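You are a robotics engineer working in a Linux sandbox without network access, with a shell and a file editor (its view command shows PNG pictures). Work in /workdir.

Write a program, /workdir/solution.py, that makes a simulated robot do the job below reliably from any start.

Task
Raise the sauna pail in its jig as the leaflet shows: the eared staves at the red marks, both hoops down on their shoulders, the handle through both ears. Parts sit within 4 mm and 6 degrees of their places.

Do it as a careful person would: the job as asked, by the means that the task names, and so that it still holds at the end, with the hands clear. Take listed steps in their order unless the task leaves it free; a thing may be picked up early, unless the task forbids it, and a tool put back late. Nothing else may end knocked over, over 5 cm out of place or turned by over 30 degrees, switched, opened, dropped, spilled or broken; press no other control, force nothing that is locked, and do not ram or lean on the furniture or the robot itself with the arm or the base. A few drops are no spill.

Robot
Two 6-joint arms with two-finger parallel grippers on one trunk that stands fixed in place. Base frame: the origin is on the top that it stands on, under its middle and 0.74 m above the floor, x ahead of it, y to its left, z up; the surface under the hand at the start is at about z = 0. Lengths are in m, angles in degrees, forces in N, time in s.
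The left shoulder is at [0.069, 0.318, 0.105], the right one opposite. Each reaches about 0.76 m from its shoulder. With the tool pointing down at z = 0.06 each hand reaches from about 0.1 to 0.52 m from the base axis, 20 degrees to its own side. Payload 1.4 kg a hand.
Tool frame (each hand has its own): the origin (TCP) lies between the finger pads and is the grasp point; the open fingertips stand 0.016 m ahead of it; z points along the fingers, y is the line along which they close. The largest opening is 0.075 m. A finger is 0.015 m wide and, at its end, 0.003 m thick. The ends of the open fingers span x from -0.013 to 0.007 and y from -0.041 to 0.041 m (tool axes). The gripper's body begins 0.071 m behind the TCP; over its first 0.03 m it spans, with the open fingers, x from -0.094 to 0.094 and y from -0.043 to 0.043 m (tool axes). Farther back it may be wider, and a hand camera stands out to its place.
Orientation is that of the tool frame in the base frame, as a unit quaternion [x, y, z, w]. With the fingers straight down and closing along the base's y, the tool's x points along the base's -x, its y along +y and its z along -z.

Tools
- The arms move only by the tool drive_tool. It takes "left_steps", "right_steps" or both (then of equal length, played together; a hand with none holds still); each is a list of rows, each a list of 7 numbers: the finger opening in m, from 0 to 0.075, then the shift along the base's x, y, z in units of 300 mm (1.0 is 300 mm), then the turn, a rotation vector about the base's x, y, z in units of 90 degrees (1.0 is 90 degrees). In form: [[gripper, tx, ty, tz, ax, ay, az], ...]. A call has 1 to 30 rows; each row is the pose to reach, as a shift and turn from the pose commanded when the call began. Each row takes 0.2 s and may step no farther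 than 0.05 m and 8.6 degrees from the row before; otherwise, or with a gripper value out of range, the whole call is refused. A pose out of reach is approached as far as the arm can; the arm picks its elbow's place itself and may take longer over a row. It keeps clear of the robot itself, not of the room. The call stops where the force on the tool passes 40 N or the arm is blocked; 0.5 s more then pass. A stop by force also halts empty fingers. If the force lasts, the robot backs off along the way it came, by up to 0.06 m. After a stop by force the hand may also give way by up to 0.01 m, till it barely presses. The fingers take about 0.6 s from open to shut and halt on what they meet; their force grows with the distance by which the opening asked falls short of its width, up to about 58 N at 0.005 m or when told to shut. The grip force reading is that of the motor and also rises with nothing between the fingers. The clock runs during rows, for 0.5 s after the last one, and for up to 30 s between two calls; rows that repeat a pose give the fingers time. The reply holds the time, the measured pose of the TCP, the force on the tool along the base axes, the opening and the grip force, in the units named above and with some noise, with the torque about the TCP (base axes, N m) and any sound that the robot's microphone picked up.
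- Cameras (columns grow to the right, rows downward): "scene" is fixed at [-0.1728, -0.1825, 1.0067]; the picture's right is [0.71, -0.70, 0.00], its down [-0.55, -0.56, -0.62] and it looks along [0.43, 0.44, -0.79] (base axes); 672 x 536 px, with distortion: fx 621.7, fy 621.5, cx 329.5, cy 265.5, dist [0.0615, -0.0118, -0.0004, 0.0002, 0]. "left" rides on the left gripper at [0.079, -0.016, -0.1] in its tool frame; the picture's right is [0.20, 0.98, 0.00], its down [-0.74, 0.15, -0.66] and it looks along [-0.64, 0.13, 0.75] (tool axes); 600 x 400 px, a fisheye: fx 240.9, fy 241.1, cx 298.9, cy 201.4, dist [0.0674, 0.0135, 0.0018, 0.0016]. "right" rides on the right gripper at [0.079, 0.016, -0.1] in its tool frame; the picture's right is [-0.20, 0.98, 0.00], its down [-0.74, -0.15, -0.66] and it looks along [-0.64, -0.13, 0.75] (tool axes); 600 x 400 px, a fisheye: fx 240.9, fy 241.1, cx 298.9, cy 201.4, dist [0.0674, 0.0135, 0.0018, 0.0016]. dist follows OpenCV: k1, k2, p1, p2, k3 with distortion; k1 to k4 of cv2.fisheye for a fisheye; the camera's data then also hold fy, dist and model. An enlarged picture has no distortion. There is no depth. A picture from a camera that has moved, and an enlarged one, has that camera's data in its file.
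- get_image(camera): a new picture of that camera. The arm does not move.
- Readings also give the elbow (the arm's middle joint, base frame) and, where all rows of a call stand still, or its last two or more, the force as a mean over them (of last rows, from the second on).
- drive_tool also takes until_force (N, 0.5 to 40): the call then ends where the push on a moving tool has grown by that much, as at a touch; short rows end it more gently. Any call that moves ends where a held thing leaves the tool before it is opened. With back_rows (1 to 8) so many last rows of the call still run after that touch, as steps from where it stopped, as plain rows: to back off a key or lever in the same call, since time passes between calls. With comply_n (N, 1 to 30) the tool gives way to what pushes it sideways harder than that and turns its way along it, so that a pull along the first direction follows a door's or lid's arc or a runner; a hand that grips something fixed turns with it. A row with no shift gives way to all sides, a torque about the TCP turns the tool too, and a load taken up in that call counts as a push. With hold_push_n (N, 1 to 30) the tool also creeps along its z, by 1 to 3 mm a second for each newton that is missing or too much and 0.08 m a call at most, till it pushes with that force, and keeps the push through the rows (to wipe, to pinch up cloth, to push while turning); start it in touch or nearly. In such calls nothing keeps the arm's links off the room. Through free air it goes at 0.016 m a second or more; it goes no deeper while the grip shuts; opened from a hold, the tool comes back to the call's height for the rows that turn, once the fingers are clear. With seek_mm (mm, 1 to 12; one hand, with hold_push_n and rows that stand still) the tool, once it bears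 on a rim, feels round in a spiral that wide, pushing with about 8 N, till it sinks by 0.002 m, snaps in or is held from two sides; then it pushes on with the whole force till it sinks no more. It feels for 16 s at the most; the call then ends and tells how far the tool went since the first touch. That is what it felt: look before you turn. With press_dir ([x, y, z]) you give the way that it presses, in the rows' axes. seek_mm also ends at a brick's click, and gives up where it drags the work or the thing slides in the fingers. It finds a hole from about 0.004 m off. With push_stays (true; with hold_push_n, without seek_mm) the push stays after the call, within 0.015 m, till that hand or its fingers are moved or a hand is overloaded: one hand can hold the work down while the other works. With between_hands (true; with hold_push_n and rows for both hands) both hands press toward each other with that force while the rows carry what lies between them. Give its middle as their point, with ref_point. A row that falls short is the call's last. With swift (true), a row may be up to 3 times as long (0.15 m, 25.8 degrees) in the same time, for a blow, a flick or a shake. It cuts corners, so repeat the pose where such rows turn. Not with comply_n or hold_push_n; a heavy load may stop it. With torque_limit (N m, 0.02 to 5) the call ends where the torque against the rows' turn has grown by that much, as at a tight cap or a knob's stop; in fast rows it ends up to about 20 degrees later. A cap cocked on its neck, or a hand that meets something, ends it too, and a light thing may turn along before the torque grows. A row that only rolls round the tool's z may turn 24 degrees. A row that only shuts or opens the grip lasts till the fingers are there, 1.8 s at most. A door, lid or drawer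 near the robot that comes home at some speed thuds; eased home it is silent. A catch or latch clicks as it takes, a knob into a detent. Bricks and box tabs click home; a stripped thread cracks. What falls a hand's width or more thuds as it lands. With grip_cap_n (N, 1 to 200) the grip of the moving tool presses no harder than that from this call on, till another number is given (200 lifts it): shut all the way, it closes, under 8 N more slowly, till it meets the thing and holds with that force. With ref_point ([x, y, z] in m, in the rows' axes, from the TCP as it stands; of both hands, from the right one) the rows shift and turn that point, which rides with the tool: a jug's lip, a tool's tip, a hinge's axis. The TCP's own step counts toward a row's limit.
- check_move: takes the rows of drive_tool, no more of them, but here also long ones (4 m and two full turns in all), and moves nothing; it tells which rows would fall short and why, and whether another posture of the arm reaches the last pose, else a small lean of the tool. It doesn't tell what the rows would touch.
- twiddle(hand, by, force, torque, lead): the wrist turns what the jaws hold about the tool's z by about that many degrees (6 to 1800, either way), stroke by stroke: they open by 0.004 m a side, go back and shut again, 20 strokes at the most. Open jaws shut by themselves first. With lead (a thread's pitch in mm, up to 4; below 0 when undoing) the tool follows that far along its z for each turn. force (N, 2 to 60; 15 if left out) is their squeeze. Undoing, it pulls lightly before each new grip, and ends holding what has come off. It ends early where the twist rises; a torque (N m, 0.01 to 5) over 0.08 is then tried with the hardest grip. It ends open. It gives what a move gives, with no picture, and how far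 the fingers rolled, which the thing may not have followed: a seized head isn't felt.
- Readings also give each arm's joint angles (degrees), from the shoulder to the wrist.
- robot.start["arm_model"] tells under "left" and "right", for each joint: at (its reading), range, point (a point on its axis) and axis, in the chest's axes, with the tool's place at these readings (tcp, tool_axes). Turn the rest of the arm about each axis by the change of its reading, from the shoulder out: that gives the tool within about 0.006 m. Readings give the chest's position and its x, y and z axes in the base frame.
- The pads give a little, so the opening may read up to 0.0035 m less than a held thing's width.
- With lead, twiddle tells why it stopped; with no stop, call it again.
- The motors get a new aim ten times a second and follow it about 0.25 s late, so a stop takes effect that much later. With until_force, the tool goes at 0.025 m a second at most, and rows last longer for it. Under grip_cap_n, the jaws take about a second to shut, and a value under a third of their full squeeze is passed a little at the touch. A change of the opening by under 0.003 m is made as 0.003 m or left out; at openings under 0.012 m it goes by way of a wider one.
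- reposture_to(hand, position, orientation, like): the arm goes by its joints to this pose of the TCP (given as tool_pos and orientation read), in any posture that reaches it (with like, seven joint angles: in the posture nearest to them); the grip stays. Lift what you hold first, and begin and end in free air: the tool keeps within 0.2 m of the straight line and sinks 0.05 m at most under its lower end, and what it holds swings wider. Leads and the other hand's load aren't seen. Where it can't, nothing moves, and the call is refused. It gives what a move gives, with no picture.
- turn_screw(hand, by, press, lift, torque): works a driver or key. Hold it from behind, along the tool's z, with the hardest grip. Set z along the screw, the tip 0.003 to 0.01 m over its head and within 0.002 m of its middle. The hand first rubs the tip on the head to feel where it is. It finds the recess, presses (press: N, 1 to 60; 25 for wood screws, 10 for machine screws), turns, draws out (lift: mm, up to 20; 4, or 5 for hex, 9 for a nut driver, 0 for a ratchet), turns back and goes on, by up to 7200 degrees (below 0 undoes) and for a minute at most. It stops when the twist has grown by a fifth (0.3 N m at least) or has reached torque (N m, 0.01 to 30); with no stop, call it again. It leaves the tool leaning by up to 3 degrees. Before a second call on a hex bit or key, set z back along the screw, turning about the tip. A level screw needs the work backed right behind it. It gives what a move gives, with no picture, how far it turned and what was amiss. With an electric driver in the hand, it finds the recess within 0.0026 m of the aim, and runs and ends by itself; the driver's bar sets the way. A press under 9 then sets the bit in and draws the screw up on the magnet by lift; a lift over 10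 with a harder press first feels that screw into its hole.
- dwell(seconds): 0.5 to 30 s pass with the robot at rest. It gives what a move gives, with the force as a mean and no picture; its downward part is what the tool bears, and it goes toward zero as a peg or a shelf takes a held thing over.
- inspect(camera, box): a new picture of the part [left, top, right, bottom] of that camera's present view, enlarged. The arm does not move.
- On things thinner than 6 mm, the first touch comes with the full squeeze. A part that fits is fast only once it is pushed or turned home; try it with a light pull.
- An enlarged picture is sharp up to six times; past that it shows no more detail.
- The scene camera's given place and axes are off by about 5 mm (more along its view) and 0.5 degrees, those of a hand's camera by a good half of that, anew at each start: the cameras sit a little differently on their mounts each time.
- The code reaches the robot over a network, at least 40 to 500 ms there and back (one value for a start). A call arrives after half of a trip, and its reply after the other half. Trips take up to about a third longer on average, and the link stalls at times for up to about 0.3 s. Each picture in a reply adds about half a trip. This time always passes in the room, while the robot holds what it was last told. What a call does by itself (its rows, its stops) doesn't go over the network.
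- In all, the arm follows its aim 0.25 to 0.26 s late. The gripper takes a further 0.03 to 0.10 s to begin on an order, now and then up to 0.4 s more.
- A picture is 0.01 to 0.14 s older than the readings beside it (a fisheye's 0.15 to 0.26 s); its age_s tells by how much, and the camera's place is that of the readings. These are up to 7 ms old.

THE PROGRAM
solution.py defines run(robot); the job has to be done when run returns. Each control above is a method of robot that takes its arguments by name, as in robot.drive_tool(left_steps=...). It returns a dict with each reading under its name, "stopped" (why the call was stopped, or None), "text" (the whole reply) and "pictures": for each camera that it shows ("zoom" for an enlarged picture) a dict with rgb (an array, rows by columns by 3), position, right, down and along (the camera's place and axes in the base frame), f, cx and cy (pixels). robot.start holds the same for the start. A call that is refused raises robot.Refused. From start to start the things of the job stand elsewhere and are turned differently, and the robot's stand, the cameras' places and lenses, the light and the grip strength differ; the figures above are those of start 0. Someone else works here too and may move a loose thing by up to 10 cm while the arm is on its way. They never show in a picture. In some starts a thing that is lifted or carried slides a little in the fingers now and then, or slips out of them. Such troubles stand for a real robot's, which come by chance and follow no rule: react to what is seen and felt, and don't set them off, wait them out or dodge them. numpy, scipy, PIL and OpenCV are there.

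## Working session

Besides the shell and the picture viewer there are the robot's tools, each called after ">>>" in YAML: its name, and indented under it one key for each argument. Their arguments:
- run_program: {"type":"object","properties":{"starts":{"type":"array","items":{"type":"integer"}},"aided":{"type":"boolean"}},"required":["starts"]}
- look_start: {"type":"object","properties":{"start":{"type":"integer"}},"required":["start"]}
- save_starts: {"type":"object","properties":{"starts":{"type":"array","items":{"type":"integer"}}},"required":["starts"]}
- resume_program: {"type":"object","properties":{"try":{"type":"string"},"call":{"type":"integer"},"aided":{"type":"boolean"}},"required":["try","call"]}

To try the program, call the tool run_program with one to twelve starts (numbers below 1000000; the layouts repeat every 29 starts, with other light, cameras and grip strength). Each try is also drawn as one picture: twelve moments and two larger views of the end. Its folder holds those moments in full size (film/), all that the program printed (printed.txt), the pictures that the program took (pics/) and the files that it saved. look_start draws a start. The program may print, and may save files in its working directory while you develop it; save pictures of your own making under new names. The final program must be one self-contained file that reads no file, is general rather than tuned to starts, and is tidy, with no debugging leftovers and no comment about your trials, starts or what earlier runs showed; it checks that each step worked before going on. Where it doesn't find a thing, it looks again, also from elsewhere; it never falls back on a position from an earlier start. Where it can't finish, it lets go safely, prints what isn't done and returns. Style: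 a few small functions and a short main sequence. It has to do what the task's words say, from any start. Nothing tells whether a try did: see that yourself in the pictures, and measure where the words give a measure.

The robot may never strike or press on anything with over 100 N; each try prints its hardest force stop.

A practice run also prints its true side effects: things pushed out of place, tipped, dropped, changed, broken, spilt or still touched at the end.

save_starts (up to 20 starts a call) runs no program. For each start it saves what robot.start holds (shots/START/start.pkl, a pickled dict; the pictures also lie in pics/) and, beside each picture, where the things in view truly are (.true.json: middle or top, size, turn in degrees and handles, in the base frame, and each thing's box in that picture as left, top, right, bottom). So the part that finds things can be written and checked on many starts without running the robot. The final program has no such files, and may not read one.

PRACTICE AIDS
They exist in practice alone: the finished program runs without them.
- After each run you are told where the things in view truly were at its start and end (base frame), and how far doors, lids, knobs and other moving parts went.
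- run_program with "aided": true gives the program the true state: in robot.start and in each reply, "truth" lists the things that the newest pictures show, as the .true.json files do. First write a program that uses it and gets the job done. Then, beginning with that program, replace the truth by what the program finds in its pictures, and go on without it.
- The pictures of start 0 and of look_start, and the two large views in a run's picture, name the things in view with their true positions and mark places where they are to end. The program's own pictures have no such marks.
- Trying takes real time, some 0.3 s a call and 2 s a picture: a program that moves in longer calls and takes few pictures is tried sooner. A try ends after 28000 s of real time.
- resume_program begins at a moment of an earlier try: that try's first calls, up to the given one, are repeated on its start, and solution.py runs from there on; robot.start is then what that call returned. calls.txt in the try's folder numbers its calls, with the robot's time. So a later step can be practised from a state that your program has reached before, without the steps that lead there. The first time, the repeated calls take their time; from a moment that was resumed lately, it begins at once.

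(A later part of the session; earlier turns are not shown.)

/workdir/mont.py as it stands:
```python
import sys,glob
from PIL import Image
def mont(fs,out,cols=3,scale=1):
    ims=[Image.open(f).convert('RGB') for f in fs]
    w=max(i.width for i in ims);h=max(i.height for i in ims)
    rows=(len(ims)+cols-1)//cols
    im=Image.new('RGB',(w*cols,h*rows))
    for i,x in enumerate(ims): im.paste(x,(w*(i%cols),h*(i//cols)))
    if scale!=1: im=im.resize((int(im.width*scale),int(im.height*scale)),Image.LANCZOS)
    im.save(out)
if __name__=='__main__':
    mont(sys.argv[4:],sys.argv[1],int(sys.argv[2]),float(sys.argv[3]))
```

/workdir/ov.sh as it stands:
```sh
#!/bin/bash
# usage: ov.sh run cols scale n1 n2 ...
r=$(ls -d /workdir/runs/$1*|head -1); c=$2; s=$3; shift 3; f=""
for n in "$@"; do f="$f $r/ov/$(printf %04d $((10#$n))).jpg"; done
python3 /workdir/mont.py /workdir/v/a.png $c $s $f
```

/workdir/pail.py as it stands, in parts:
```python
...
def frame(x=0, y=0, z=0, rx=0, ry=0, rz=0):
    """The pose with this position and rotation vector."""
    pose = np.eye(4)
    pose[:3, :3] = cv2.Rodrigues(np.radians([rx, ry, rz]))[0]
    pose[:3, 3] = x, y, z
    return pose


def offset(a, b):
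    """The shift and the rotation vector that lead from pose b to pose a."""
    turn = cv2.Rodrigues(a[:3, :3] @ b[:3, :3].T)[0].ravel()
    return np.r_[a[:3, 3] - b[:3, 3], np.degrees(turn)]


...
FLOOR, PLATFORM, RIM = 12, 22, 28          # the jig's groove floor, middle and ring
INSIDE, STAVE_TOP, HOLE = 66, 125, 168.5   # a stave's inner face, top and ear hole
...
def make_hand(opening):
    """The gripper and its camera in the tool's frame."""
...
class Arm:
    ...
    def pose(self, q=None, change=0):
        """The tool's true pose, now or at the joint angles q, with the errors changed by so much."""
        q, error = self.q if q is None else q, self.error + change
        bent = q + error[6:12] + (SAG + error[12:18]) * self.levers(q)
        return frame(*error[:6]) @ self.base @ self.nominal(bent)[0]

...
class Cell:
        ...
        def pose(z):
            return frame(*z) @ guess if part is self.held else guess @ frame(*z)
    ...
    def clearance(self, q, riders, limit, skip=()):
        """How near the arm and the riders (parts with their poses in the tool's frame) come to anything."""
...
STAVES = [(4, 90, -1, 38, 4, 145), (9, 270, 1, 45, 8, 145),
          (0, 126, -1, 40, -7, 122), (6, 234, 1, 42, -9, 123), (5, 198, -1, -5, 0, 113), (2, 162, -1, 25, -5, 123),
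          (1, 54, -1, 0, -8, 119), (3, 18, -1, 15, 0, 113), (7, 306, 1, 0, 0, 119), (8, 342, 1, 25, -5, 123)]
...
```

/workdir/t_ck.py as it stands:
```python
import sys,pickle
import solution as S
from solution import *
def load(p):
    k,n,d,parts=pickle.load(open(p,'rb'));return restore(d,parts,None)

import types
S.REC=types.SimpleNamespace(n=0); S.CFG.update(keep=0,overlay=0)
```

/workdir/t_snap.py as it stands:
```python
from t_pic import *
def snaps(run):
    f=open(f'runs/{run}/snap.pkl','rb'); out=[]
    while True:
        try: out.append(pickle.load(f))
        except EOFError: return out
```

```bash
cd /workdir; sed -n '621,640p;708,735p' runs/031_start6/log.txt | cut -c1-170; sed -n '396,400p;499,503p' runs/031_start6/calls.txt | cut -c1-200; ls runs/031_start6; ./ov.sh 031_start6 2 0.7 394 396 497 499 2>&1 | tail -1
```

```text
== 13 the broad hoop: call 385, 1397s
   route 48 rows 3.4s
   [389] broad hoop 0.90 n302 [ 2.41  0.77  0.08 -0.17 -0.05  0.  ]
   settle 0.89 in 0
   [392] broad hoop 0.94 n288 [0.   0.1  0.14 0.11 0.02 0.  ]
   near True [-0.06  0.38  0.16 -0.29  0.34  0.06] 6 6
   width 1.4
   [396] broad hoop 0.95 n285 [-0.26 -0.24 -0.28 -0.74 -0.04  0.16]
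   [396] broad hoop 0.95 n287 [-0.69 -0.19 -0.06 -0.51 -0.04  0.5 ]
   [396] broad hoop 0.95 n287 [-4.32 -0.27 -4.8  -0.48 -0.04  0.52]
   [396] broad hoop 0.95 n288 [-7.95 -0.34 -9.55 -0.45 -0.04  0.54]
   [396] broad hoop 0.95 n285 [-0.26 -0.24 -0.28 -0.74 -0.04  0.16]
   route 53 rows 1.5s
   !! 398 stopped in row 9 (left hand): the held thing left the tool; the commanded pose is now the measured one []
   TROUBLE at call 398: the arm was stopped: stopped in row 9 (left hand): the held thing left the tool; the commanded pose is now the measured one
   route 20 rows 0.1s
   [401] jig 0.91 n94 [ 0.4  -0.61  0.26 -0.05 -0.18 -0.04]
   [401] broad hoop 0.77 n385 [ 0.43 -1.34  0.07  0.05  0.04 -0.  ]
   [401] broad hoop 0.27 n373 [-10.63   0.94  -0.59   0.11   0.19   0.  ]
   [401] broad hoop 0.35 n375 [-0.27  0.78  0.27  0.05  0.11 -0.  ]
== 15 the narrow hoop: call 481, 1640s
   route 44 rows 0.2s
   [484] jig 0.97 n65 [ 0.26 -0.31 -0.23 -0.1   0.06 -0.05]
   [484] narrow hoop 0.33 n366 [-10.42   0.68  -0.95  -0.03   0.06   0.  ]
   [484] narrow hoop 0.00 n0 [0. 0. 0. 0. 0. 0.]
   [484] narrow hoop 0.39 n276 [-10.19  -4.94  -0.75   0.03  -0.11   0.  ]
   route 44 rows 0.2s
   [487] narrow hoop 0.63 n375 [-0.43  0.71 -2.18  0.15 -0.1  -0.  ]
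   [487] narrow hoop 0.17 n369 [ 4.99  3.85 -0.3  -0.13 -0.02 -0.  ]
   [487] narrow hoop 0.28 n367 [-12.37   9.7   -1.16   0.09  -0.08  -0.  ]
   route 22 rows 0.1s
   [490] narrow hoop 0.85 n297 [-0.42  0.19  1.84 -0.24 -0.06  0.  ]
   settle 0.31 in 2
   [495] narrow hoop 0.88 n300 [ 0.58  0.46  0.77  0.09 -0.11  0.  ]
   near True [ 0.31 -0.78  1.13  0.15 -0.14 -0.04] 6 6
   width 1.4
   [499] narrow hoop 0.89 n299 [ 0.03 -0.4   0.13 -0.49  0.03 -0.55]
   [499] narrow hoop 0.90 n301 [-0.62 -0.33  0.68 -0.1   0.03 -0.07]
   [499] narrow hoop 0.89 n301 [-4.33 -0.3  -4.01 -0.1   0.02 -0.09]
   [499] narrow hoop 0.53 n309 [ 0.59 -0.34  2.2  -0.13  0.08 -0.03]
   [499] narrow hoop 0.89 n299 [ 0.03 -0.4   0.13 -0.49  0.03 -0.56]
   route 52 rows 2.2s
   !! 501 stopped in row 30 (left hand): the held thing left the tool; the commanded pose is now the measured one []
   TROUBLE at call 501: the arm was stopped: stopped in row 30 (left hand): the held thing left the tool; the commanded pose is now the measured one
   route 25 rows 0.1s
   [504] jig 0.88 n365 [ 0.08  0.01  0.15 -0.05 -0.05  0.03]
   [504] narrow hoop 0.00 n147 [0. 0. 0. 0. 0. 0.]
   [504] narrow hoop 0.00 n144 [0. 0. 0. 0. 0. 0.]
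396 654.5 s get_image
397 656.9 s drive_tool
398 661.2 s drive_tool
399 662.8 s dwell
400 667.9 s drive_tool
499 816.8 s get_image
500 818.9 s drive_tool
501 827.7 s drive_tool
502 829.4 s dwell
503 835.3 s drive_tool
calls.txt
ck00.pkl
ck01.pkl
ck02.pkl
ck03.pkl
ck04.pkl
ck05.pkl
ck06.pkl
ck07.pkl
ck08.pkl
ck09.pkl
ck10.pkl
ck11.pkl
ck12.pkl
ck13.pkl
ck14.pkl
ck15.pkl
ck16.pkl
ckfail.pkl
film
film.png
log.txt
ov
pics
printed.txt
servo.pkl
snap.pkl
solution.py
```

```bash
cd /workdir; for s in 3 2 10; do echo "### $s"; sed -n '/^== 2 /,/^== 3 /p' runs/031_start$s/log.txt | grep -v "route\|jig" | cut -c1-150 ; done | head -150
```

```text
### 3
== 2 the bottom: call 16, 128s
   [19] bottom 0.08 n133 [ 0.34 -5.81 -0.12 -0.04 -0.   -0.87]
   [22] bottom 0.93 n191 [-1.49 -1.6  -0.77 -0.03 -0.12  1.43]
   [22] bottom 0.00 n84 [-9.35 -8.01  0.26  0.18 -0.01  7.02]
   [22] bottom 0.38 n132 [ 6.72  1.27  0.65 -0.01  0.04 -1.99]
   [25] bottom 0.84 n88 [-0.94 -1.49 -1.27 -0.1  -0.2  -0.34]
   TROUBLE at call 32: the way is blocked
   [45] bottom 0.80 n111 [ 0.9   0.43  0.27  0.07 -0.12  0.17]
   settle 1.12 in 0
   [48] bottom 0.73 n153 [-0.02 -0.2   0.1   0.09 -0.1  -0.4 ]
   near True [-0.91  0.5   0.56 -0.37 -0.23 -0.35] 6 6
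   width 20.5
   [52] bottom 0.60 n146 [-0.82  0.39 -0.38 -0.21 -0.12 -0.02]
   [52] bottom 0.44 n149 [-2.12  0.83 -1.62 -1.22 -2.25 -0.42]
   [52] bottom 0.43 n150 [-6.57  0.83 -5.51 -0.93 -2.3  -0.22]
   [52] bottom 0.36 n148 [ -3.46  -0.53 -13.47  -0.16  -6.14   1.23]
   [52] bottom 0.61 n146 [-0.84  0.4  -0.36 -0.17 -0.13  0.02]
   [57] bottom 0.66 n146 [-0.67  0.04 -0.55 -0.14 -0.08  0.22]
   [57] bottom 0.66 n146 [-0.73  0.05 -0.55 -0.22 -0.17  0.14]
   [57] bottom 0.66 n146 [-5.65  0.12 -4.17 -0.14  0.13  0.22]
   [57] bottom 0.39 n148 [ -2.97   0.14 -13.36   1.3   -4.9    1.43]
   [57] bottom 0.68 n146 [-0.67  0.06 -0.55 -0.2  -0.09  0.16]
   settle 0.39 in 12
   [71] bottom 0.66 n146 [-0.62  0.02 -0.7  -0.18 -0.08  0.33]
   [71] bottom 0.66 n146 [-0.67  0.09 -0.71 -0.16 -0.14  0.32]
   [71] bottom 0.66 n146 [-5.23  0.06 -4.61 -0.15 -0.12  0.33]
   [71] bottom 0.40 n150 [-3.1   0.23 -9.76 -1.44 -3.86  1.38]
   [71] bottom 0.66 n146 [-0.62  0.02 -0.71 -0.17 -0.08  0.34]
   settle 0.42 in 1
   [74] bottom 0.53 n145 [-1.15  0.48 -0.23  0.05 -0.12  0.42]
   [74] bottom 0.64 n145 [-1.44  0.38 -0.13 -0.22  0.1   0.24]
   [74] bottom 0.56 n148 [-5.6   0.64 -4.18  0.1  -0.43  0.38]
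   [74] bottom 0.00 n83 [0. 0. 0. 0. 0. 0.]
   [74] bottom 0.66 n145 [-0.01  0.03  0.01 -0.06  0.02 -0.07]
   SLID at call 74 bottom [-1.44  0.38 -0.13 -0.22  0.1   0.24]
   near True [ 0.51  0.71  1.42 -0.27  0.12  0.31] 3 2
   [77] bottom 0.88 n97 [-0.64 -0.46 -0.96  0.23 -0.28 -0.05]
   near True [-0.14  0.25  0.47 -0.03 -0.15  0.26] 1.3 1.3
== 3 the stave at 90 degrees: call 77, 340s
### 2
== 2 the bottom: call 16, 124s
   [20] bottom 0.94 n102 [-2.3   0.12 -2.05 -0.12 -0.07 -0.16]
   TROUBLE at call 30: the way is blocked
   [44] bottom 0.95 n104 [-0.2  -1.2   1.12 -0.06  0.   -0.08]
   settle 0.79 in 2
   [49] bottom 0.85 n127 [ 1.45 -0.26  1.48  0.24 -0.33 -0.09]
   near True [ 0.25  0.61 -1.24 -0.13 -0.14 -0.2 ] 6 6
   width 20.5
   [53] bottom 0.86 n129 [-0.02  0.63 -0.24 -0.11 -0.03 -0.02]
   [53] bottom 0.82 n129 [ 0.01  0.65 -0.27 -0.12 -0.06 -0.05]
   [53] bottom 0.83 n129 [-2.96  0.63 -5.45 -0.11 -0.09 -0.02]
   [53] bottom 0.82 n129 [ -5.95   0.6  -10.66  -0.12  -0.07  -0.05]
   [53] bottom 0.85 n129 [-0.02  0.63 -0.23 -0.11 -0.03 -0.02]
   [58] bottom 0.88 n129 [-0.03  0.53 -0.37 -0.13 -0.07  0.13]
   [58] bottom 0.85 n129 [ 0.01  0.54 -0.43 -0.14 -0.19  0.14]
   [58] bottom 0.85 n129 [-2.98  0.54 -5.61 -0.14 -0.2   0.13]
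   [58] bottom 0.85 n129 [ -5.96   0.52 -10.8   -0.15  -0.21   0.13]
   [58] bottom 0.88 n129 [-0.03  0.53 -0.37 -0.14 -0.08  0.13]
   settle 0.24 in 6
   [66] bottom 0.87 n129 [ 0.    0.6  -0.38 -0.11 -0.06  0.07]
   [66] bottom 0.86 n129 [ 0.02  0.62 -0.43 -0.1  -0.1   0.07]
   [66] bottom 0.86 n129 [-2.99  0.62 -5.6  -0.11 -0.11  0.07]
   [66] bottom 0.86 n129 [ -6.01   0.64 -10.78  -0.11  -0.11   0.06]
   [66] bottom 0.87 n129 [ 0.    0.61 -0.38 -0.11 -0.06  0.07]
   settle 0.27 in 0
   [68] bottom 0.89 n129 [-0.01  0.63 -0.43 -0.12 -0.07  0.05]
   [68] bottom 0.89 n129 [ 0.01  0.63 -0.47 -0.11 -0.12  0.05]
   [68] bottom 0.88 n129 [-2.98  0.62 -5.66 -0.14 -0.13  0.03]
   [68] bottom 0.00 n75 [0. 0. 0. 0. 0. 0.]
   [68] bottom 0.90 n129 [-0.01  0.62 -0.43 -0.12 -0.07  0.05]
   near True [-0.45 -0.14  0.73 -0.08  0.12  0.02] 3 2
   [71] bottom 0.99 n98 [-0.07  0.48 -0.51 -0.06 -0.16 -0.01]
   near True [-0.53  0.34  0.22 -0.13 -0.03  0.02] 1.3 1.3
== 3 the stave at 90 degrees: call 71, 292s
### 10
== 2 the bottom: call 16, 118s
   [20] bottom 0.85 n110 [-1.45 -0.37 -0.15 -0.01 -0.17 -0.3 ]
   settle 1.15 in 3
   [26] bottom 0.69 n163 [-0.3  -0.41  1.16  0.19 -0.29 -0.23]
   near True [ 1.52  0.34  1.57 -0.24  0.06 -0.29] 6 6
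   width 20.6
   [30] bottom 0.69 n162 [ 0.22  0.05 -0.06 -0.16 -0.07 -0.25]
   [30] bottom 0.66 n163 [-0.24  0.04  0.    0.03  0.34  0.02]
   [30] bottom 0.67 n163 [-4.8  -0.02 -3.87  0.02  0.34  0.01]
   [30] bottom 0.42 n153 [-2.28 -1.18 -8.78  0.52 -4.54 -0.23]
   [30] bottom 0.69 n162 [ 0.22  0.03 -0.08 -0.18 -0.07 -0.26]
   [35] bottom 0.68 n163 [ 0.3   0.11 -0.09  0.12  0.03 -0.2 ]
   [35] bottom 0.70 n163 [ 0.33  0.05 -0.14  0.14  0.05 -0.17]
   [35] bottom 0.69 n163 [-4.2   0.08 -4.08  0.05  0.06 -0.25]
   [35] bottom 0.35 n153 [-2.28 -0.9  -9.26  0.61 -4.36 -0.86]
   [35] bottom 0.71 n162 [ 0.31  0.12 -0.12 -0.04  0.03 -0.33]
   settle 0.36 in 10
   [47] bottom 0.64 n163 [ 0.21  0.   -0.11  0.02 -0.01 -0.21]
   [47] bottom 0.64 n163 [ 0.25 -0.01 -0.17  0.03  0.01 -0.21]
   [47] bottom 0.63 n160 [-4.43  0.05 -3.86  0.19 -0.03 -0.07]
   [47] bottom 0.43 n152 [-2.24 -1.09 -9.28  0.83 -3.94 -1.16]
   [47] bottom 0.66 n163 [ 0.2  -0.   -0.1   0.06 -0.01 -0.15]
   settle 0.89 in 14
   [63] bottom 0.64 n158 [ 0.3  -0.08 -0.15  0.26 -0.1  -0.05]
   [63] bottom 0.65 n158 [ 0.29 -0.07 -0.17  0.27 -0.15 -0.05]
   [63] bottom 0.57 n163 [-5.16 -0.12 -4.1  -0.2   0.39  0.19]
   [63] bottom 0.43 n140 [-2.25 -1.32 -9.76  0.6  -4.37 -1.08]
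   [63] bottom 0.68 n163 [ 0.32 -0.03 -0.21  0.03 -0.1  -0.25]
   near True [-0.15  1.23  1.25  0.09 -0.15 -0.01] 3 2
   [66] bottom 0.83 n109 [ 0.32  0.   -0.84 -0.14 -0.01 -0.09]
   near False [ 0.17  1.23  0.41 -0.05 -0.17 -0.1 ] 1.3 1.3
   TROUBLE at call 66: the bottom is off its seat
   [70] bottom 0.83 n139 [-0.03 -0.11 -0.38  0.02 -0.04  0.16]
   settle 0.57 in 4
   [77] bottom 0.88 n130 [0.01 0.04 0.15 0.03 0.02 0.05]
   near True [-0.46  0.41  0.02 -0.22 -0.2   0.04] 6 6
   width 20.400000000000002
   [81] bottom 0.88 n129 [ 0.02 -0.16  0.04  0.03 -0.02  0.09]
   [81] bottom 0.88 n129 [ 0.04 -0.15  0.07  0.04 -0.07  0.09]
   [81] bottom 0.88 n129 [-0.97 -0.15 -5.81  0.05 -0.08  0.12]
   [81] bottom 0.88 n129 [ -1.98  -0.14 -11.7    0.04  -0.11   0.1 ]
   [81] bottom 0.89 n129 [ 0.02 -0.15  0.04  0.04 -0.03  0.09]
   [84] bottom 0.92 n129 [ 0.01 -0.06  0.02  0.1  -0.03  0.04]
   [84] bottom 0.92 n129 [ 0.05 -0.06  0.06  0.08 -0.11  0.04]
   [84] bottom 0.92 n129 [-0.97 -0.03 -5.82  0.08 -0.13  0.04]
   [84] bottom 0.92 n129 [ -1.98   0.01 -11.71   0.1   -0.16   0.04]
   [84] bottom 0.92 n129 [ 0.01 -0.05  0.03  0.1  -0.03  0.04]
   settle 0.23 in 2
   [88] bottom 0.92 n129 [-0.02 -0.05 -0.03  0.07  0.02  0.04]
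   [88] bottom 0.92 n129 [-0.05 -0.06 -0.07  0.07  0.08  0.04]
   [88] bottom 0.00 n98 [0. 0. 0. 0. 0. 0.]
   [88] bottom 0.00 n99 [0. 0. 0. 0. 0. 0.]
   [88] bottom 0.91 n129 [-0.02 -0.05 -0.04  0.07  0.02  0.04]
   settle 0.31 in 2
   [92] bottom 0.86 n129 [-0.12 -0.02 -0.13  0.02 -0.11 -0.01]
   [92] bottom 0.85 n129 [-0.03  0.   -0.04  0.01 -0.37  0.01]
   [92] bottom 0.85 n129 [-1.06  0.06 -5.93  0.01 -0.39  0.03]
   [92] bottom 0.85 n129 [ -2.08   0.13 -11.82   0.    -0.4    0.02]
   [92] bottom 0.87 n129 [-0.12 -0.03 -0.14  0.02 -0.11 -0.02]
   near True [ 0.37  0.21  1.48  0.3  -0.34 -0.15] 3 2
   [95] bottom 0.79 n124 [ 0.14 -0.01 -1.5  -0.23  0.07 -0.17]
   near True [ 0.52  0.2  -0.02  0.07 -0.26 -0.32] 1.3 1.3
== 3 the stave at 90 degrees: call 95, 387s
```

```bash
cd /workdir; sed -n '/^== 13 /,/^== 17 /p' runs/031_start7/log.txt | grep -v "route\|jig" | awk '/\] (broad|narrow)/{ if ($1==last) {buf=$0; next} else {if (buf) print buf; buf=$0; last=$1; next} } {if (buf) print buf; buf=""; print}' | cut -c1-130 | head -120
```

```text
== 13 the broad hoop: call 473, 1587s
   [477] broad hoop 0.86 n300 [ 1.34 -0.03  0.78 -0.41 -0.27  0.  ]
   settle 0.66 in 1
   [481] broad hoop 0.91 n301 [-0.06  0.56  0.35  0.2  -0.    0.  ]
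   near True [ 0.02  0.35  0.03 -0.19 -0.1  -0.05] 6 6
   width 1.6
   [485] broad hoop 0.92 n302 [-0.23 -0.28 -0.2  -0.75 -0.04 -0.51]
   [489] broad hoop 0.87 n302 [-0.23 -0.43 -0.19 -0.98  0.01 -0.22]
   settle 0.61 in 14
   [508] broad hoop 0.91 n302 [-0.21 -0.47 -0.16 -1.03  0.01 -0.23]
   [515] broad hoop 0.85 n302 [-0.21 -0.47 -0.16 -0.97  0.02 -0.22]
   [519] broad hoop 0.89 n302 [-0.2  -0.46 -0.15 -0.98  0.04 -0.23]
   [524] broad hoop 0.87 n293 [-0.27 -0.36 -0.23 -1.04  0.06 -0.19]
   [530] broad hoop 0.90 n290 [-0.31 -0.36 -0.29 -1.1   0.04 -0.15]
   settle 0.33 in 2
   [545] broad hoop 0.86 n271 [-0.32 -0.4  -0.29 -1.14  0.01 -0.2 ]
   TROUBLE at call 561: the way is blocked
   [596] broad hoop 0.91 n302 [-0.19 -0.49 -0.12 -1.04 -0.04 -0.21]
   settle 0.24 in 10
   [611] broad hoop 0.89 n301 [-0.23 -0.46 -0.18 -1.01 -0.03 -0.15]
   [618] broad hoop 0.86 n301 [-0.25 -0.44 -0.21 -0.98 -0.04 -0.13]
   [622] broad hoop 0.87 n301 [-0.19 -0.47 -0.14 -0.98 -0.01 -0.17]
   [627] broad hoop 0.87 n293 [-0.29 -0.37 -0.26 -1.04 -0.03 -0.12]
   [633] broad hoop 0.88 n288 [-0.28 -0.39 -0.24 -1.09 -0.01 -0.14]
   settle 0.48 in 0
   [647] broad hoop 0.86 n266 [-0.33 -0.4  -0.3  -1.19 -0.08 -0.17]
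   TROUBLE at call 662: the way is blocked
   [698] broad hoop 0.90 n302 [-0.23 -0.51 -0.16 -1.1   0.21 -0.27]
   settle 0.45 in 3
   [706] broad hoop 0.91 n302 [-0.24 -0.52 -0.18 -1.08  0.22 -0.25]
   [713] broad hoop 0.88 n302 [-0.24 -0.51 -0.19 -1.05  0.23 -0.24]
   [717] broad hoop 0.89 n302 [-0.21 -0.51 -0.14 -1.07  0.24 -0.29]
   [722] broad hoop 0.86 n293 [-0.34 -0.38 -0.31 -1.16  0.21 -0.21]
   [727] broad hoop 0.87 n289 [-0.36 -0.43 -0.35 -1.14  0.23 -0.13]
   settle 0.37 in 0
   [740] broad hoop 0.87 n270 [-0.35 -0.41 -0.31 -1.27  0.18 -0.28]
   TROUBLE at call 756: the way is blocked
   [792] broad hoop 0.91 n304 [-0.02 -0.01 -0.02  0.02  0.    0.04]
   SLID at call 792 broad hoop [-1.89 -0.49 -0.3  -0.67  5.07  0.26]
   settle 0.45 in 2
   [799] broad hoop 0.88 n301 [-0.07 -0.07 -0.08  0.07  0.06  0.12]
   [806] broad hoop 0.88 n303 [-0.01 -0.12 -0.02  0.04  0.06  0.03]
   [810] broad hoop 0.85 n302 [-0.   -0.11 -0.01  0.09  0.06  0.05]
   [814] broad hoop 0.83 n292 [ 0.01 -0.05 -0.    0.12  0.09  0.07]
   [819] broad hoop 0.86 n290 [-0.05  0.03 -0.05 -0.03  0.03  0.04]
   settle 0.30 in 5
   [837] broad hoop 0.88 n269 [-0.03 -0.01 -0.04 -0.05  0.16  0.03]
== 14 its seat: call 855, 2258s
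   [857] broad hoop 0.29 n189 [-0.26  0.31 -6.32 -0.19 -0.4   0.  ]
   near True [-0.43  0.12  2.37  0.3  -0.5   0.  ] 3.5 3
== 15 the narrow hoop: call 857, 2267s
   [860] narrow hoop 0.00 n19 [0. 0. 0. 0. 0. 0.]
   [863] narrow hoop 0.00 n76 [0. 0. 0. 0. 0. 0.]
   [867] narrow hoop 0.85 n291 [ 0.53 -1.47  2.2  -0.47  0.29  0.  ]
   settle 1.12 in 4
   [874] narrow hoop 0.92 n303 [-0.49  0.96 -0.53  0.27 -0.17 -0.  ]
   near True [-2.6   0.25  0.11  0.06 -0.4  -0.28] 6 6
   width 1.2
   [878] narrow hoop 0.88 n316 [-0.24 -0.11  0.03 -1.93 -0.05 -2.45]
   [882] narrow hoop 0.88 n315 [-0.24 -0.24  0.03 -1.92  0.01 -2.34]
   settle 0.27 in 13
   [900] narrow hoop 0.87 n315 [-0.2  -0.28  0.07 -1.91 -0.   -2.36]
   [907] narrow hoop 0.83 n313 [-0.24 -0.25  0.01 -1.86  0.03 -2.3 ]
   [911] narrow hoop 0.87 n310 [-0.25 -0.23  0.   -1.85  0.01 -2.31]
   TROUBLE at call 915: the way is blocked
   [928] narrow hoop 0.89 n314 [-0.19 -0.22  0.08 -1.85 -0.19 -2.3 ]
   settle 0.30 in 5
   [937] narrow hoop 0.87 n314 [-0.19 -0.24  0.08 -1.84 -0.2  -2.28]
   [944] narrow hoop 0.87 n314 [-0.22 -0.2   0.03 -1.79 -0.16 -2.22]
   [948] narrow hoop 0.86 n310 [-0.23 -0.2   0.02 -1.8  -0.17 -2.24]
   [953] narrow hoop 0.89 n301 [-0.31 -0.1  -0.08 -1.86 -0.21 -2.2 ]
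   [958] narrow hoop 0.89 n275 [-0.24 -0.12  0.   -1.81 -0.14 -2.22]
   settle 0.31 in 2
   [973] narrow hoop 0.87 n273 [-0.3  -0.18 -0.07 -1.89 -0.17 -2.21]
== 16 its seat: call 980, 2571s
   [982] narrow hoop 0.18 n323 [ 0.08 -0.22 -2.61  0.89 -0.84 -0.  ]
   near True [-0.09  0.26  0.24 -0.63 -0.23  0.  ] 3.5 3
== 17 the handle: call 982, 2580s
```

```bash
cd /workdir; cat > t_hp.py <<'E'
from t_snap import *
run=sys.argv[1]; ck=int(sys.argv[2]); lo,hi=map(int,sys.argv[3:5])
sv=pickle.load(open(f'runs/{run}/servo.pkl','rb')); c=load(f'runs/{run}/ck{ck:02d}.pkl'); a=c.arm
sn=[e for e in snaps(run) if e['held'] and e['n']<=lo+3 and e['fisheye']][-1]
held=sn['r'][1]; true=inv(sn['world'])@sn['tool']
q=[e for e in sv if e['n']<sn['n']][-1]['q']; fix=true@inv(a.pose(q))
for e in sv:
    if lo<=e['n']<=hi:
        f=lambda q:(lambda P:np.r_[P[:3,3],np.degrees([-P[1,2],P[0,2]])])(fix@a.pose(q)@held)
        print(e['n'],'aim',f(e['path'][-1]),'got',f(e['q']),'F',e['force'])
E
python3 t_hp.py 031_start7 14 546 565;python3 t_hp.py 031_start7 14 648 663; python3 t_hp.py 031_start7 14 741 757; python3 t_hp.py 031_start7 14 838 854; cat > t_seat2.py <<'E'
from t_pic import *
c=load(f'runs/{sys.argv[1]}/ck13.pkl')
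for slot,ang,*_ in sorted(STAVES,key=lambda p:p[1]): print('  ',ang,offset(inv(frame(rz=ang)@frame(INSIDE+.2,0,FLOOR))@c.staves[slot].pose,np.eye(4)))
E
python3 t_seat2.py 031_start7
```

```text
546 aim [ -0.09   0.49 140.04   0.2   -0.18] got [ -0.3    0.75 139.9    0.15  -0.14] F [2.  0.4 0.3]
547 aim [ -0.07   0.46 137.11   0.19  -0.17] got [ -0.1    0.64 137.66   0.21  -0.15] F [1.2 1.5 0.5]
548 aim [ -0.06   0.43 134.17   0.17  -0.16] got [ -0.12   0.4  134.45   0.08  -0.11] F [ 0.7 -1.  -0.3]
549 aim [ -0.05   0.41 131.24   0.16  -0.15] got [  0.69   0.88 132.37   0.16  -0.28] F [0.1 0.5 0. ]
550 aim [ -0.03   0.38 128.31   0.15  -0.13] got [ -0.11   0.6  128.73   0.12  -0.15] F [0.4 0.5 1. ]
551 aim [ -0.03   0.35 125.37   0.14  -0.12] got [  0.47   0.74 125.28   0.12  -0.18] F [1.2 0.  0. ]
552 aim [ -0.02   0.33 122.46   0.12  -0.11] got [ -0.53   0.58 122.6    0.35  -0.01] F [-0.1 -0.5 -0.4]
553 aim [  0.01   0.28 119.51   0.1   -0.1 ] got [ -0.97   0.89 118.94  -0.04   0.12] F [1.2 0.2 0.2]
554 aim [  0.02   0.28 116.58   0.1   -0.09] got [ -0.2    1.03 116.24   0.1   -0.11] F [ 0.2  1.9 -0.4]
555 aim [  0.03   0.24 113.65   0.08  -0.08] got [  0.1   -0.19 113.52   0.07  -0.05] F [ 0.9  0.8 -0.2]
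556 aim [  0.05   0.2  110.71   0.07  -0.07] got [  0.62   1.   110.95   0.08  -0.2 ] F [ 1.4 -0.9  0.4]
557 aim [  0.06   0.19 107.78   0.06  -0.05] got [  0.43   0.89 108.71   0.07  -0.1 ] F [ 1.3  0.4 -0.7]
558 aim [  0.07   0.16 104.85   0.04  -0.04] got [ -0.29  -2.01 104.71   0.16   0.06] F [ 0.9  1.2 -0.3]
559 aim [  0.09   0.13 101.91   0.03  -0.03] got [  0.65  -1.02 104.55   0.37  -0.59] F [0.  0.  1.6]
560 aim [ 0.1   0.1  98.98  0.01 -0.02] got [  1.21   0.15 103.63   0.54  -0.52] F [-2.7 -1.5  3.2]
561 aim [ 0.12  0.07 96.05  0.   -0.01] got [  2.05   2.3  102.92   0.62  -0.8 ] F [-2.5 -2.   6.4]
562 aim [  1.76   2.08 106.62   0.79  -0.71] got [  1.27   1.91 103.84   0.62  -0.47] F [-1.7  1.3 -3.2]
563 aim [  1.48   1.84 110.32   0.96  -0.62] got [ -0.68   0.84 107.07   0.42   0.22] F [-1.9  0.7 -2.6]
564 aim [  1.18   1.61 114.02   1.13  -0.53] got [ -0.69   1.02 111.2    0.75   0.08] F [ 0.8  1.9 -4.1]
565 aim [  0.89   1.38 117.72   1.29  -0.44] got [  0.01   1.26 116.72   1.46  -0.05] F [-0.8  1.6 -4.4]
648 aim [  1.22  -1.25 139.46  -0.15   0.12] got [  1.26  -1.09 139.45  -0.09   0.21] F [ 0.8 -1.4 -0.5]
649 aim [  1.21  -1.17 136.57  -0.14   0.11] got [  1.25  -1.5  136.61  -0.23   0.03] F [ 1.5 -0.3 -0.7]
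650 aim [  1.19  -1.08 133.67  -0.13   0.11] got [  1.19   0.24 133.12  -0.1   -0.08] F [ 1.7 -1.2 -0.2]
651 aim [  1.18  -0.98 130.78  -0.12   0.1 ] got [  1.     0.02 130.38  -0.01  -0.01] F [0.2 0.2 0.4]
652 aim [  1.17  -0.91 127.88  -0.11   0.09] got [  1.93  -0.94 129.01  -0.17  -0.11] F [-0.3  0.  -0.2]
653 aim [  1.16  -0.83 124.99  -0.1    0.08] got [  0.85  -1.11 124.02  -0.13  -0.07] F [0.2 0.1 0.5]
654 aim [  1.15  -0.75 122.09  -0.09   0.07] got [  0.68  -0.84 122.27  -0.11   0.08] F [-1.3  0.9 -0.1]
655 aim [  1.14  -0.67 119.19  -0.08   0.06] got [  1.09  -0.87 119.49  -0.15   0.1 ] F [ 0.9 -0.3 -0.4]
656 aim [  1.13  -0.58 116.3   -0.07   0.06] got [  1.02  -0.86 116.31  -0.06   0.01] F [ 0.7 -0.3  0.4]
657 aim [  1.12  -0.5  113.4   -0.06   0.05] got [  1.01   0.35 113.4   -0.02   0.04] F [ 1.1 -0.2  0.8]
658 aim [  1.1   -0.41 110.51  -0.05   0.04] got [  0.83   0.01 111.08  -0.05   0.12] F [ 0.2  0.4 -1.1]
659 aim [  1.09  -0.33 107.61  -0.04   0.03] got [  0.29   0.18 107.6   -0.05   0.06] F [ 1.9 -0.9  0.3]
660 aim [  1.08  -0.24 104.71  -0.03   0.02] got [  1.12   0.13 104.74   0.     0.01] F [0.8 0.4 0.2]
661 aim [  1.07  -0.16 101.82  -0.02   0.01] got [  2.1    0.01 105.29   0.25  -0.56] F [ 1.2 -0.5  2.5]
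662 aim [ 1.06 -0.09 98.92 -0.01  0.01] got [  3.02   1.15 104.63   0.53  -0.74] F [-0.6  0.8  2.7]
663 aim [  2.98   1.03 108.36   0.71  -0.71] got [  0.65   0.51 104.88   0.46  -0.11] F [-1.   1.6 -4.3]
741 aim [  0.69   0.18 138.95  -0.19   0.1 ] got [ -0.81  -0.31 138.37  -0.29   0.37] F [ 0.   0.1 -0.5]
742 aim [  0.72   0.17 136.09  -0.18   0.09] got [  0.68   0.37 135.83  -0.17   0.28] F [1.4 1.2 0.7]
743 aim [  0.75   0.15 133.23  -0.17   0.08] got [  1.08   0.27 131.87  -0.22   0.31] F [0.2 0.6 0.1]
744 aim [  0.79   0.14 130.37  -0.16   0.08] got [  0.95   0.6  130.35  -0.18   0.09] F [ 1.8 -1.4  0.6]
745 aim [  0.82   0.14 127.51  -0.14   0.07] got [  0.91   0.13 128.29   0.12  -0.26] F [-0.4  0.9  0.2]
746 aim [  0.85   0.11 124.65  -0.13   0.06] got [  0.34  -0.73 124.3   -0.17   0.27] F [ 0.7 -1.5 -0.2]
747 aim [  0.89   0.1  121.78  -0.12   0.06] got [ -0.25  -1.22 121.84  -0.12  -0.05] F [ 0.5 -1.3  0.5]
748 aim [  0.92   0.09 118.92  -0.11   0.05] got [  0.53   0.31 118.65   0.1    0.04] F [ 0.2 -0.3  0.2]
749 aim [  0.95   0.08 116.06  -0.09   0.04] got [  1.21   0.71 116.56   0.11  -0.03] F [ 0.9 -1.7  0.5]
750 aim [  0.98   0.07 113.2   -0.08   0.04] got [  1.28   0.75 114.06   0.08   0.1 ] F [ 1.7 -0.7  0.2]
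751 aim [  1.02   0.06 110.34  -0.07   0.03] got [  1.15   0.4  111.01   0.09   0.09] F [ 1.4 -0.1  0.3]
752 aim [  1.05   0.04 107.48  -0.05   0.02] got [  1.27   0.87 107.5   -0.09  -0.16] F [ 0.6 -1.1  0.4]
753 aim [  1.08   0.05 104.62  -0.03   0.02] got [  1.06   0.75 104.79  -0.02  -0.02] F [-0.2  0.3  0.1]
754 aim [  1.11   0.03 101.76  -0.02   0.01] got [  1.98   1.11 105.07   0.22  -0.54] F [0.2 0.3 2.4]
755 aim [ 1.15  0.01 98.9  -0.01  0.  ] got [  3.28   1.73 102.36   0.36  -0.61] F [-1.8  0.5  2.5]
756 aim [ 1.18  0.   96.04 -0.   -0.  ] got [  4.42   1.52 101.44   0.53  -1.23] F [-0.7  1.5  3.8]
757 aim [  4.31   1.33 105.2    0.69  -1.17] got [  4.43   2.1  101.38   0.83  -0.87] F [-1.6  1.8 -2.8]
838 aim [  0.95  -0.02 140.09  -0.15  -0.06] got [  2.79   0.55 141.25  -0.12  -0.34] F [0.7 0.5 0. ]
839 aim [  0.92  -0.01 137.15  -0.14  -0.05] got [  2.11   0.4  137.5   -0.13  -0.26] F [ 0.7 -0.4  0.7]
840 aim [  0.91  -0.01 134.21  -0.13  -0.05] got [  2.16   0.68 133.73  -0.11  -0.06] F [ 1.3  0.6 -0.5]
841 aim [  0.89  -0.01 131.28  -0.12  -0.05] got [  0.66   0.08 131.28  -0.18   0.04] F [ 0.8 -0.2  0.9]
842 aim [  0.87  -0.01 128.33  -0.11  -0.04] got [  0.59   0.31 129.71   0.18  -0.  ] F [-0.4  0.8 -0.4]
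843 aim [  0.86  -0.03 125.39  -0.11  -0.04] got [  0.28  -0.17 124.32  -0.07   0.36] F [ 1.  -1.1  0.8]
844 aim [  0.83  -0.02 122.45  -0.09  -0.04] got [  1.2   -0.76 121.47  -0.26   0.1 ] F [ 1.5 -1.2 -0.1]
845 aim [  0.81  -0.01 119.51  -0.08  -0.03] got [  0.16   0.83 119.77   0.16  -0.24] F [ 0.4 -1.1 -0.5]
846 aim [  0.79  -0.01 116.58  -0.07  -0.03] got [  0.26  -0.5  117.45  -0.17  -0.2 ] F [-0.6  0.8 -0.7]
847 aim [  0.77  -0.01 113.64  -0.06  -0.02] got [  0.82  -0.15 113.81  -0.17  -0.16] F [ 1.4 -0.7  0.4]
848 aim [  0.75  -0.   110.7   -0.05  -0.02] got [ -0.11  -0.1  111.92  -0.     0.04] F [0.5 0.6 0.4]
849 aim [  0.74  -0.01 107.76  -0.04  -0.02] got [  0.78   0.33 108.26   0.09  -0.19] F [-0.1  0.3  0.4]
850 aim [  0.72  -0.01 104.82  -0.03  -0.01] got [  0.75  -0.74 103.65  -0.18  -0.01] F [ 0.2  0.  -0.2]
851 aim [  0.7   -0.   101.88  -0.02  -0.01] got [  0.5    0.15 102.2    0.01   0.04] F [-0.7 -0.8 -0.3]
852 aim [ 0.68 -0.   98.94 -0.01 -0.  ] got [-0.36 -0.38 97.81 -0.08  0.05] F [ 1.1  0.1 -0.7]
853 aim [ 0.66 -0.   96.    0.   -0.  ] got [-0.4  -0.18 94.96 -0.02  0.16] F [0.3 0.2 0.1]
   18 [ 0.29  0.55 -0.25  0.06 -0.16  0.94]
   54 [-0.44  0.8  -0.12  0.79  0.25  0.67]
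   90 [ 0.52  1.06 -0.49 -0.35 -0.19  0.57]
   126 [-0.47 -0.43  0.35  0.07 -0.03 -0.23]
   162 [ 0.26  0.03  0.05 -0.02 -0.11  1.02]
   198 [-0.17  0.86 -0.04 -0.02  0.07  1.34]
   234 [ 0.17 -0.57 -0.67 -0.14 -0.54  0.19]
   270 [-0.9   0.96 -0.42 -0.64  0.15  0.2 ]
   306 [ 0.   -0.5  -0.39 -0.3  -0.25  1.51]
   342 [ 0.43  0.11 -0.34  0.54 -0.36 -0.37]
```

```bash
cd /workdir; cat > t_sv2.py <<'E'
from t_pic import *
run=sys.argv[1]; ck,lo,hi=map(int,sys.argv[2:5])
sv=pickle.load(open(f'runs/{run}/servo.pkl','rb')); c=load(f'runs/{run}/ck{ck:02d}.pkl'); a=c.arm
for e in sv:
    if lo<=e['n']<=hi:
        print(e['n'],len(e['path']),'to',e['path'][-1],'lag',e['path'][-1]-e['q'],offset(a.pose(e['path'][-1]),a.pose(e['q'])),'F',e['force'],round(c.clearance(e['path'][-1],[(make_hand(38),np.eye(4))],30,[c.bottom]),1))
print(a.pose(e['path'][-1]))
E
python3 t_sv2.py 031_start3 2 23 49; python3 t_sv2.py 031_start2 2 18 49
```

```text
24 24 to [-41.55  50.75  52.77  26.65  91.95   1.46] lag [-0.1  -0.43  1.35 -0.02  0.03  0.31] [-3.65 -2.01 -4.93 -0.75  0.52  0.31] F [-0.1 -0.2 -0.2] 29.4
26 2 to [-41.62  50.04  54.39  25.65  91.5    1.34] lag [-0.07 -0.97  0.91 -0.09  0.23 -0.21] [-2.85 -0.33  4.21  0.32  0.09  0.11] F [5.1 3.8 0. ] 30.0
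27 7 to [-41.67  51.26  62.45  16.37  91.46   1.31] lag [-0.11  0.25 -0.11 -0.43  0.03  0.26] [ 0.45  1.83 -0.77  0.05 -0.34  0.3 ] F [-0.7 -1.6  0.7] 6.6
28 1 to [-41.56  51.01  63.06  15.77  91.81   1.31] lag [ 0.   -0.06  0.44 -0.2  -0.01  0.19] [-0.63 -0.84 -1.96 -0.24  0.03  0.11] F [0.3 1.3 1.2] 6.1
29 1 to [-41.56  51.06  62.89  15.97  91.82   1.32] lag [ 0.    0.02  0.25 -0.02  0.04 -0.22] [-0.9  -0.43 -1.87 -0.02  0.32 -0.11] F [ 1.8  1.5 -0.6] 6.4
30 1 to [-41.56  51.04  62.9   15.99  91.78   1.29] lag [ 0.    0.01  0.19  0.01  0.01 -0.13] [-0.68 -0.45 -1.47 -0.06  0.23 -0.08] F [2.1 2.2 0.5] 6.4
31 1 to [-41.56  51.03  62.92  15.98  91.77   1.28] lag [ 0.    0.03 -0.42 -0.   -0.01 -0.06] [ 1.22  1.16  2.65  0.29 -0.26 -0.04] F [1.6 1.1 1. ] 6.4
32 1 to [-41.56  51.    63.07  15.76  91.78   1.29] lag [ 0.   -0.07  0.96 -0.2   0.01  0.23] [-2.16 -2.21 -5.46 -0.58  0.39  0.15] F [-1.9 -2.3 -1.2] 6.1
33 1 to [-41.56  50.98  61.3   16.98  91.71   1.11] lag [ 0.   -0.    0.06 -0.51  0.15 -0.01] [ 0.76  1.27  0.98  0.37 -0.26  0.11] F [ 0.4 -0.5 -1.8] 14.2
34 1 to [-41.56  50.91  60.46  18.02  91.66   1.16] lag [ 0.    0.3  -0.56  0.05 -0.06 -0.02] [ 1.39  0.99  0.6   0.12 -0.17 -0.06] F [ 1.6  1.6 -1.6] 18.4
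35 1 to [-41.56  50.86  59.58  19.07  91.6    1.22] lag [ 0.    0.1  -0.73  0.59  0.03 -0.03] [0.48 0.56 2.46 0.06 0.   0.  ] F [-3.7 -4.4 -0.8] 22.6
36 1 to [-41.56  50.82  58.67  20.13  91.55   1.27] lag [ 0.    0.06 -0.84  0.77 -0.02  0.03] [ 0.51  0.31  3.32 -0.01 -0.04 -0.01] F [-4.2 -3.3 -0.5] 26.8
37 1 to [-41.55  50.81  57.72  21.22  91.49   1.33] lag [ 0.01  0.04 -0.79  0.45  0.23  0.08] [ 0.64  1.34  3.92  0.26 -0.16  0.22] F [-3.9 -3.2 -0.2] 29.4
38 1 to [-41.55  50.83  56.72  22.32  91.44   1.39] lag [ 0.01 -0.02  0.2  -0.17  0.06  0.04] [-0.16 -0.06 -0.75 -0.    0.02  0.06] F [-3.9 -3.5 -1.2] 29.3
39 1 to [-41.55  50.86  55.69  23.44  91.38   1.44] lag [ 0.01  0.02  0.08  0.16  0.01 -0.11] [-0.62 -0.54 -1.22 -0.11  0.25 -0.07] F [-1.9 -2.  -0.3] 29.1
40 1 to [-41.55  50.93  54.61  24.57  91.33   1.5 ] lag [ 0.01 -0.12  0.5  -0.3   0.01  0.01] [-0.43 -0.51 -1.41 -0.06  0.06  0.  ] F [-4.4 -3.7 -0.4] 28.9
41 1 to [-41.55  51.02  53.48  25.73  91.27   1.55] lag [ 0.01  0.04  0.29 -0.01 -0.05 -0.1 ] [-0.57 -0.75 -2.49 -0.17  0.27 -0.11] F [-0.7 -0.4 -1.1] 28.8
44 1 to [-41.5   50.17  54.11  25.89  91.96   1.46] lag [ 0.05 -0.27 -0.23 -0.5   0.23  0.01] [ 1.76  1.79  5.89  0.77 -0.65  0.14] F [4.8 4.5 1.1] 29.1
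46 2 to [-41.45  50.32  53.86  25.86  92.11   1.62] lag [ 0.07  0.    0.27  0.01 -0.11 -0.03] [ 0.05 -1.43 -2.   -0.22  0.18 -0.18] F [-0.9  0.1 -0.7] 28.3
47 8 to [-41.49  51.48  62.    16.55  92.07   1.59] lag [ 0.03  0.1  -0.32  0.59 -0.05 -0.06] [-0.31 -0.79 -0.44 -0.24  0.29 -0.11] F [-0.4  0.6  1.3] 6.8
[[ -0.79  -0.09   0.6  -99.46]
 [  0.06   0.97   0.23 -10.78]
 [ -0.6    0.22  -0.77 259.35]
 [  0.     0.     0.     1.  ]]
19 30 to [-41.74  54.61  35.07  63.95  77.64 -24.46] lag [-0.08 -0.65  0.98 -0.69 -0.23 -0.01] [ 0.01  0.13  1.58  0.09 -0.4  -0.03] F [-4.2 -3.9 -2.1] 30.0
21 1 to [-41.97  53.47  37.69  62.57  77.35 -24.76] lag [-0.29 -0.57  0.38 -0.18 -0.03  0.09] [-1.93  1.9   3.39  0.18 -0.3   0.36] F [4.9 4.2 0.7] 30.0
22 7 to [-42.02  51.41  51.79  50.54  77.32 -24.81] lag [-0.03 -0.22  0.01  0.02  0.04  0.05] [-0.12  0.37  1.98  0.13 -0.13  0.08] F [ 4.8  4.4 -0.5] 18.0
23 1 to [-42.    51.63  51.33  50.91  77.38 -24.86] lag [ 0.   -0.06 -0.52  0.33  0.05 -0.  ] [ 0.5   0.71  3.03  0.2  -0.15  0.02] F [-0.6 -1.1 -1.1] 18.0
24 1 to [-42.    51.69  51.22  51.    77.33 -24.85] lag [ 0.   -0.02  0.35 -0.42  0.04  0.  ] [ 0.19  0.32 -1.22  0.09 -0.05  0.02] F [-2.4 -1.7 -0.9] 18.0
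25 1 to [-42.    51.71  51.17  51.04  77.38 -24.86] lag [ 0.    0.02  0.21 -0.17  0.05 -0.  ] [-0.23 -0.03 -1.16 -0.01  0.08  0.02] F [2.1 2.1 1. ] 18.0
26 1 to [-42.    51.7   51.21  51.01  77.33 -24.86] lag [ 0.   -0.01  0.24 -0.1   0.06 -0.  ] [-0.51 -0.26 -1.18 -0.05  0.13  0.02] F [1.8 1.5 0.7] 18.0
27 1 to [-42.    51.71  51.14  51.11  77.39 -24.86] lag [ 0.    0.04 -1.07  0.36  0.02 -0.  ] [ 2.01  1.99  5.17  0.46 -0.48  0.01] F [1.  1.1 0.9] 18.1
28 1 to [-42.    51.66  51.26  50.98  77.37 -24.85] lag [ 0.   -0.06  1.26 -0.87  0.04  0.  ] [-1.08 -0.92 -5.53 -0.2   0.27  0.02] F [-2.3 -1.4 -0.7] 18.0
29 1 to [-42.    51.72  51.16  51.06  77.33 -24.85] lag [ 0.   -0.    1.12 -0.6   0.   -0.  ] [-1.43 -1.38 -5.54 -0.34  0.38 -0.01] F [0.1 0.1 0.7] 18.0
30 1 to [-42.    51.72  51.15  51.07  77.33 -24.85] lag [ 0.   -0.    1.08 -0.33 -0.    0.  ] [-2.09 -2.01 -5.63 -0.5   0.54 -0.  ] F [1.  0.7 2.2] 18.0
31 1 to [-41.96  51.81  49.08  52.4   77.34 -24.86] lag [ 0.03 -0.08 -0.12  0.37  0.01 -0.  ] [-0.54 -0.86  0.95 -0.11  0.13 -0.03] F [-4.6 -4.8 -0.9] 27.3
32 1 to [-41.93  51.91  48.04  53.43  77.34 -24.86] lag [ 0.06 -0.   -0.07 -0.07  0.02 -0.01] [ 0.79 -0.02  0.52  0.12 -0.1  -0.06] F [-5.2 -4.2 -0.9] 30.0
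33 1 to [-41.9   52.05  46.95  54.47  77.35 -24.86] lag [ 0.06  0.01  0.19 -0.15  0.02 -0.  ] [ 0.28 -0.54 -1.03 -0.03  0.05 -0.06] F [-5.6 -4.2 -1.6] 30.0
34 1 to [-41.87  52.21  45.81  55.54  77.35 -24.85] lag [ 0.05  0.2  -0.88  0.57  0.03 -0.01] [ 0.78  0.25  2.44  0.1  -0.07 -0.04] F [-4.3 -3.5 -0.8] 30.0
35 1 to [-41.83  52.41  44.6   56.64  77.36 -24.85] lag [ 0.03  0.15 -0.39  0.2  -0.03 -0.  ] [ 0.58  0.01  0.53  0.01 -0.04 -0.04] F [-5.6 -4.3 -1.7] 30.0
36 1 to [-41.8   52.64  43.32  57.77  77.36 -24.85] lag [-0.05 -0.29  0.77 -0.75  0.03 -0.  ] [ 0.07  0.78 -0.73  0.2  -0.17  0.06] F [-4.6 -3.8 -1.6] 30.0
37 1 to [-41.77  52.91  41.97  58.94  77.36 -24.85] lag [-0.01  0.13 -0.09 -0.07 -0.01  0.  ] [ 0.32  0.41 -0.64  0.01 -0.03  0.01] F [-0.8 -1.  -1.2] 30.0
38 1 to [-41.74  53.23  40.53  60.16  77.37 -24.85] lag [ 0.02  0.36 -0.76  0.52  0.04  0.  ] [ 0.2   0.1   0.24 -0.05  0.11 -0.  ] F [-2.1 -1.7  0.2] 30.0
39 1 to [-41.71  53.61  38.98  61.42  77.37 -24.85] lag [ 0.05  0.55 -1.09  0.51  0.04  0.  ] [ 1.09  0.5   0.3   0.04  0.01 -0.03] F [-4.1 -3.2 -2.2] 30.0
40 1 to [-41.67  54.04  37.31  62.75  77.38 -24.85] lag [ 0.06  0.17 -0.49  0.1   0.   -0.  ] [ 1.15  0.28  1.01  0.15 -0.16 -0.06] F [-5.3 -4.1 -1.2] 30.0
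43 1 to [-41.89  53.33  37.96  62.35  77.64 -24.47] lag [ 0.13 -0.61  0.49 -0.39  0.12 -0.12] [ 0.81 -0.38  3.43  0.48 -0.29 -0.18] F [2.1 1.5 0.8] 30.0
45 1 to [-42.01  53.15  37.99  62.44  77.57 -24.56] lag [ 0.02  0.29 -0.76  0.95  0.05  0.19] [-1.12 -1.19  0.36 -0.38  0.36  0.17] F [4.1 4.9 0.8] 30.0
46 8 to [-42.07  51.12  52.01  50.45  77.55 -24.61] lag [-0.04  0.42 -1.89  1.48  0.08  0.07] [0.51 1.25 4.88 0.01 0.05 0.13] F [ 0.9  1.2 -0.3] 19.5
47 1 to [-42.03  50.7   52.85  49.78  77.66 -24.56] lag [ 0.   -0.09  0.75 -0.48 -0.07 -0.31] [-0.6  -0.6  -2.74 -0.01  0.12 -0.3 ] F [-2.4 -0.9 -1.6] 19.4
48 1 to [-42.03  50.79  52.67  49.92  77.66 -24.57] lag [ 0.    0.06 -0.11  0.21  0.08 -0.18] [-0.52 -0.02 -0.28  0.03  0.19 -0.12] F [1.7 0.9 1.3] 19.4
[[ -0.79  -0.01   0.61 -99.17]
 [  0.12   0.98   0.17 -10.86]
 [ -0.6    0.21  -0.77 259.48]
 [  0.     0.     0.     1.  ]]
```

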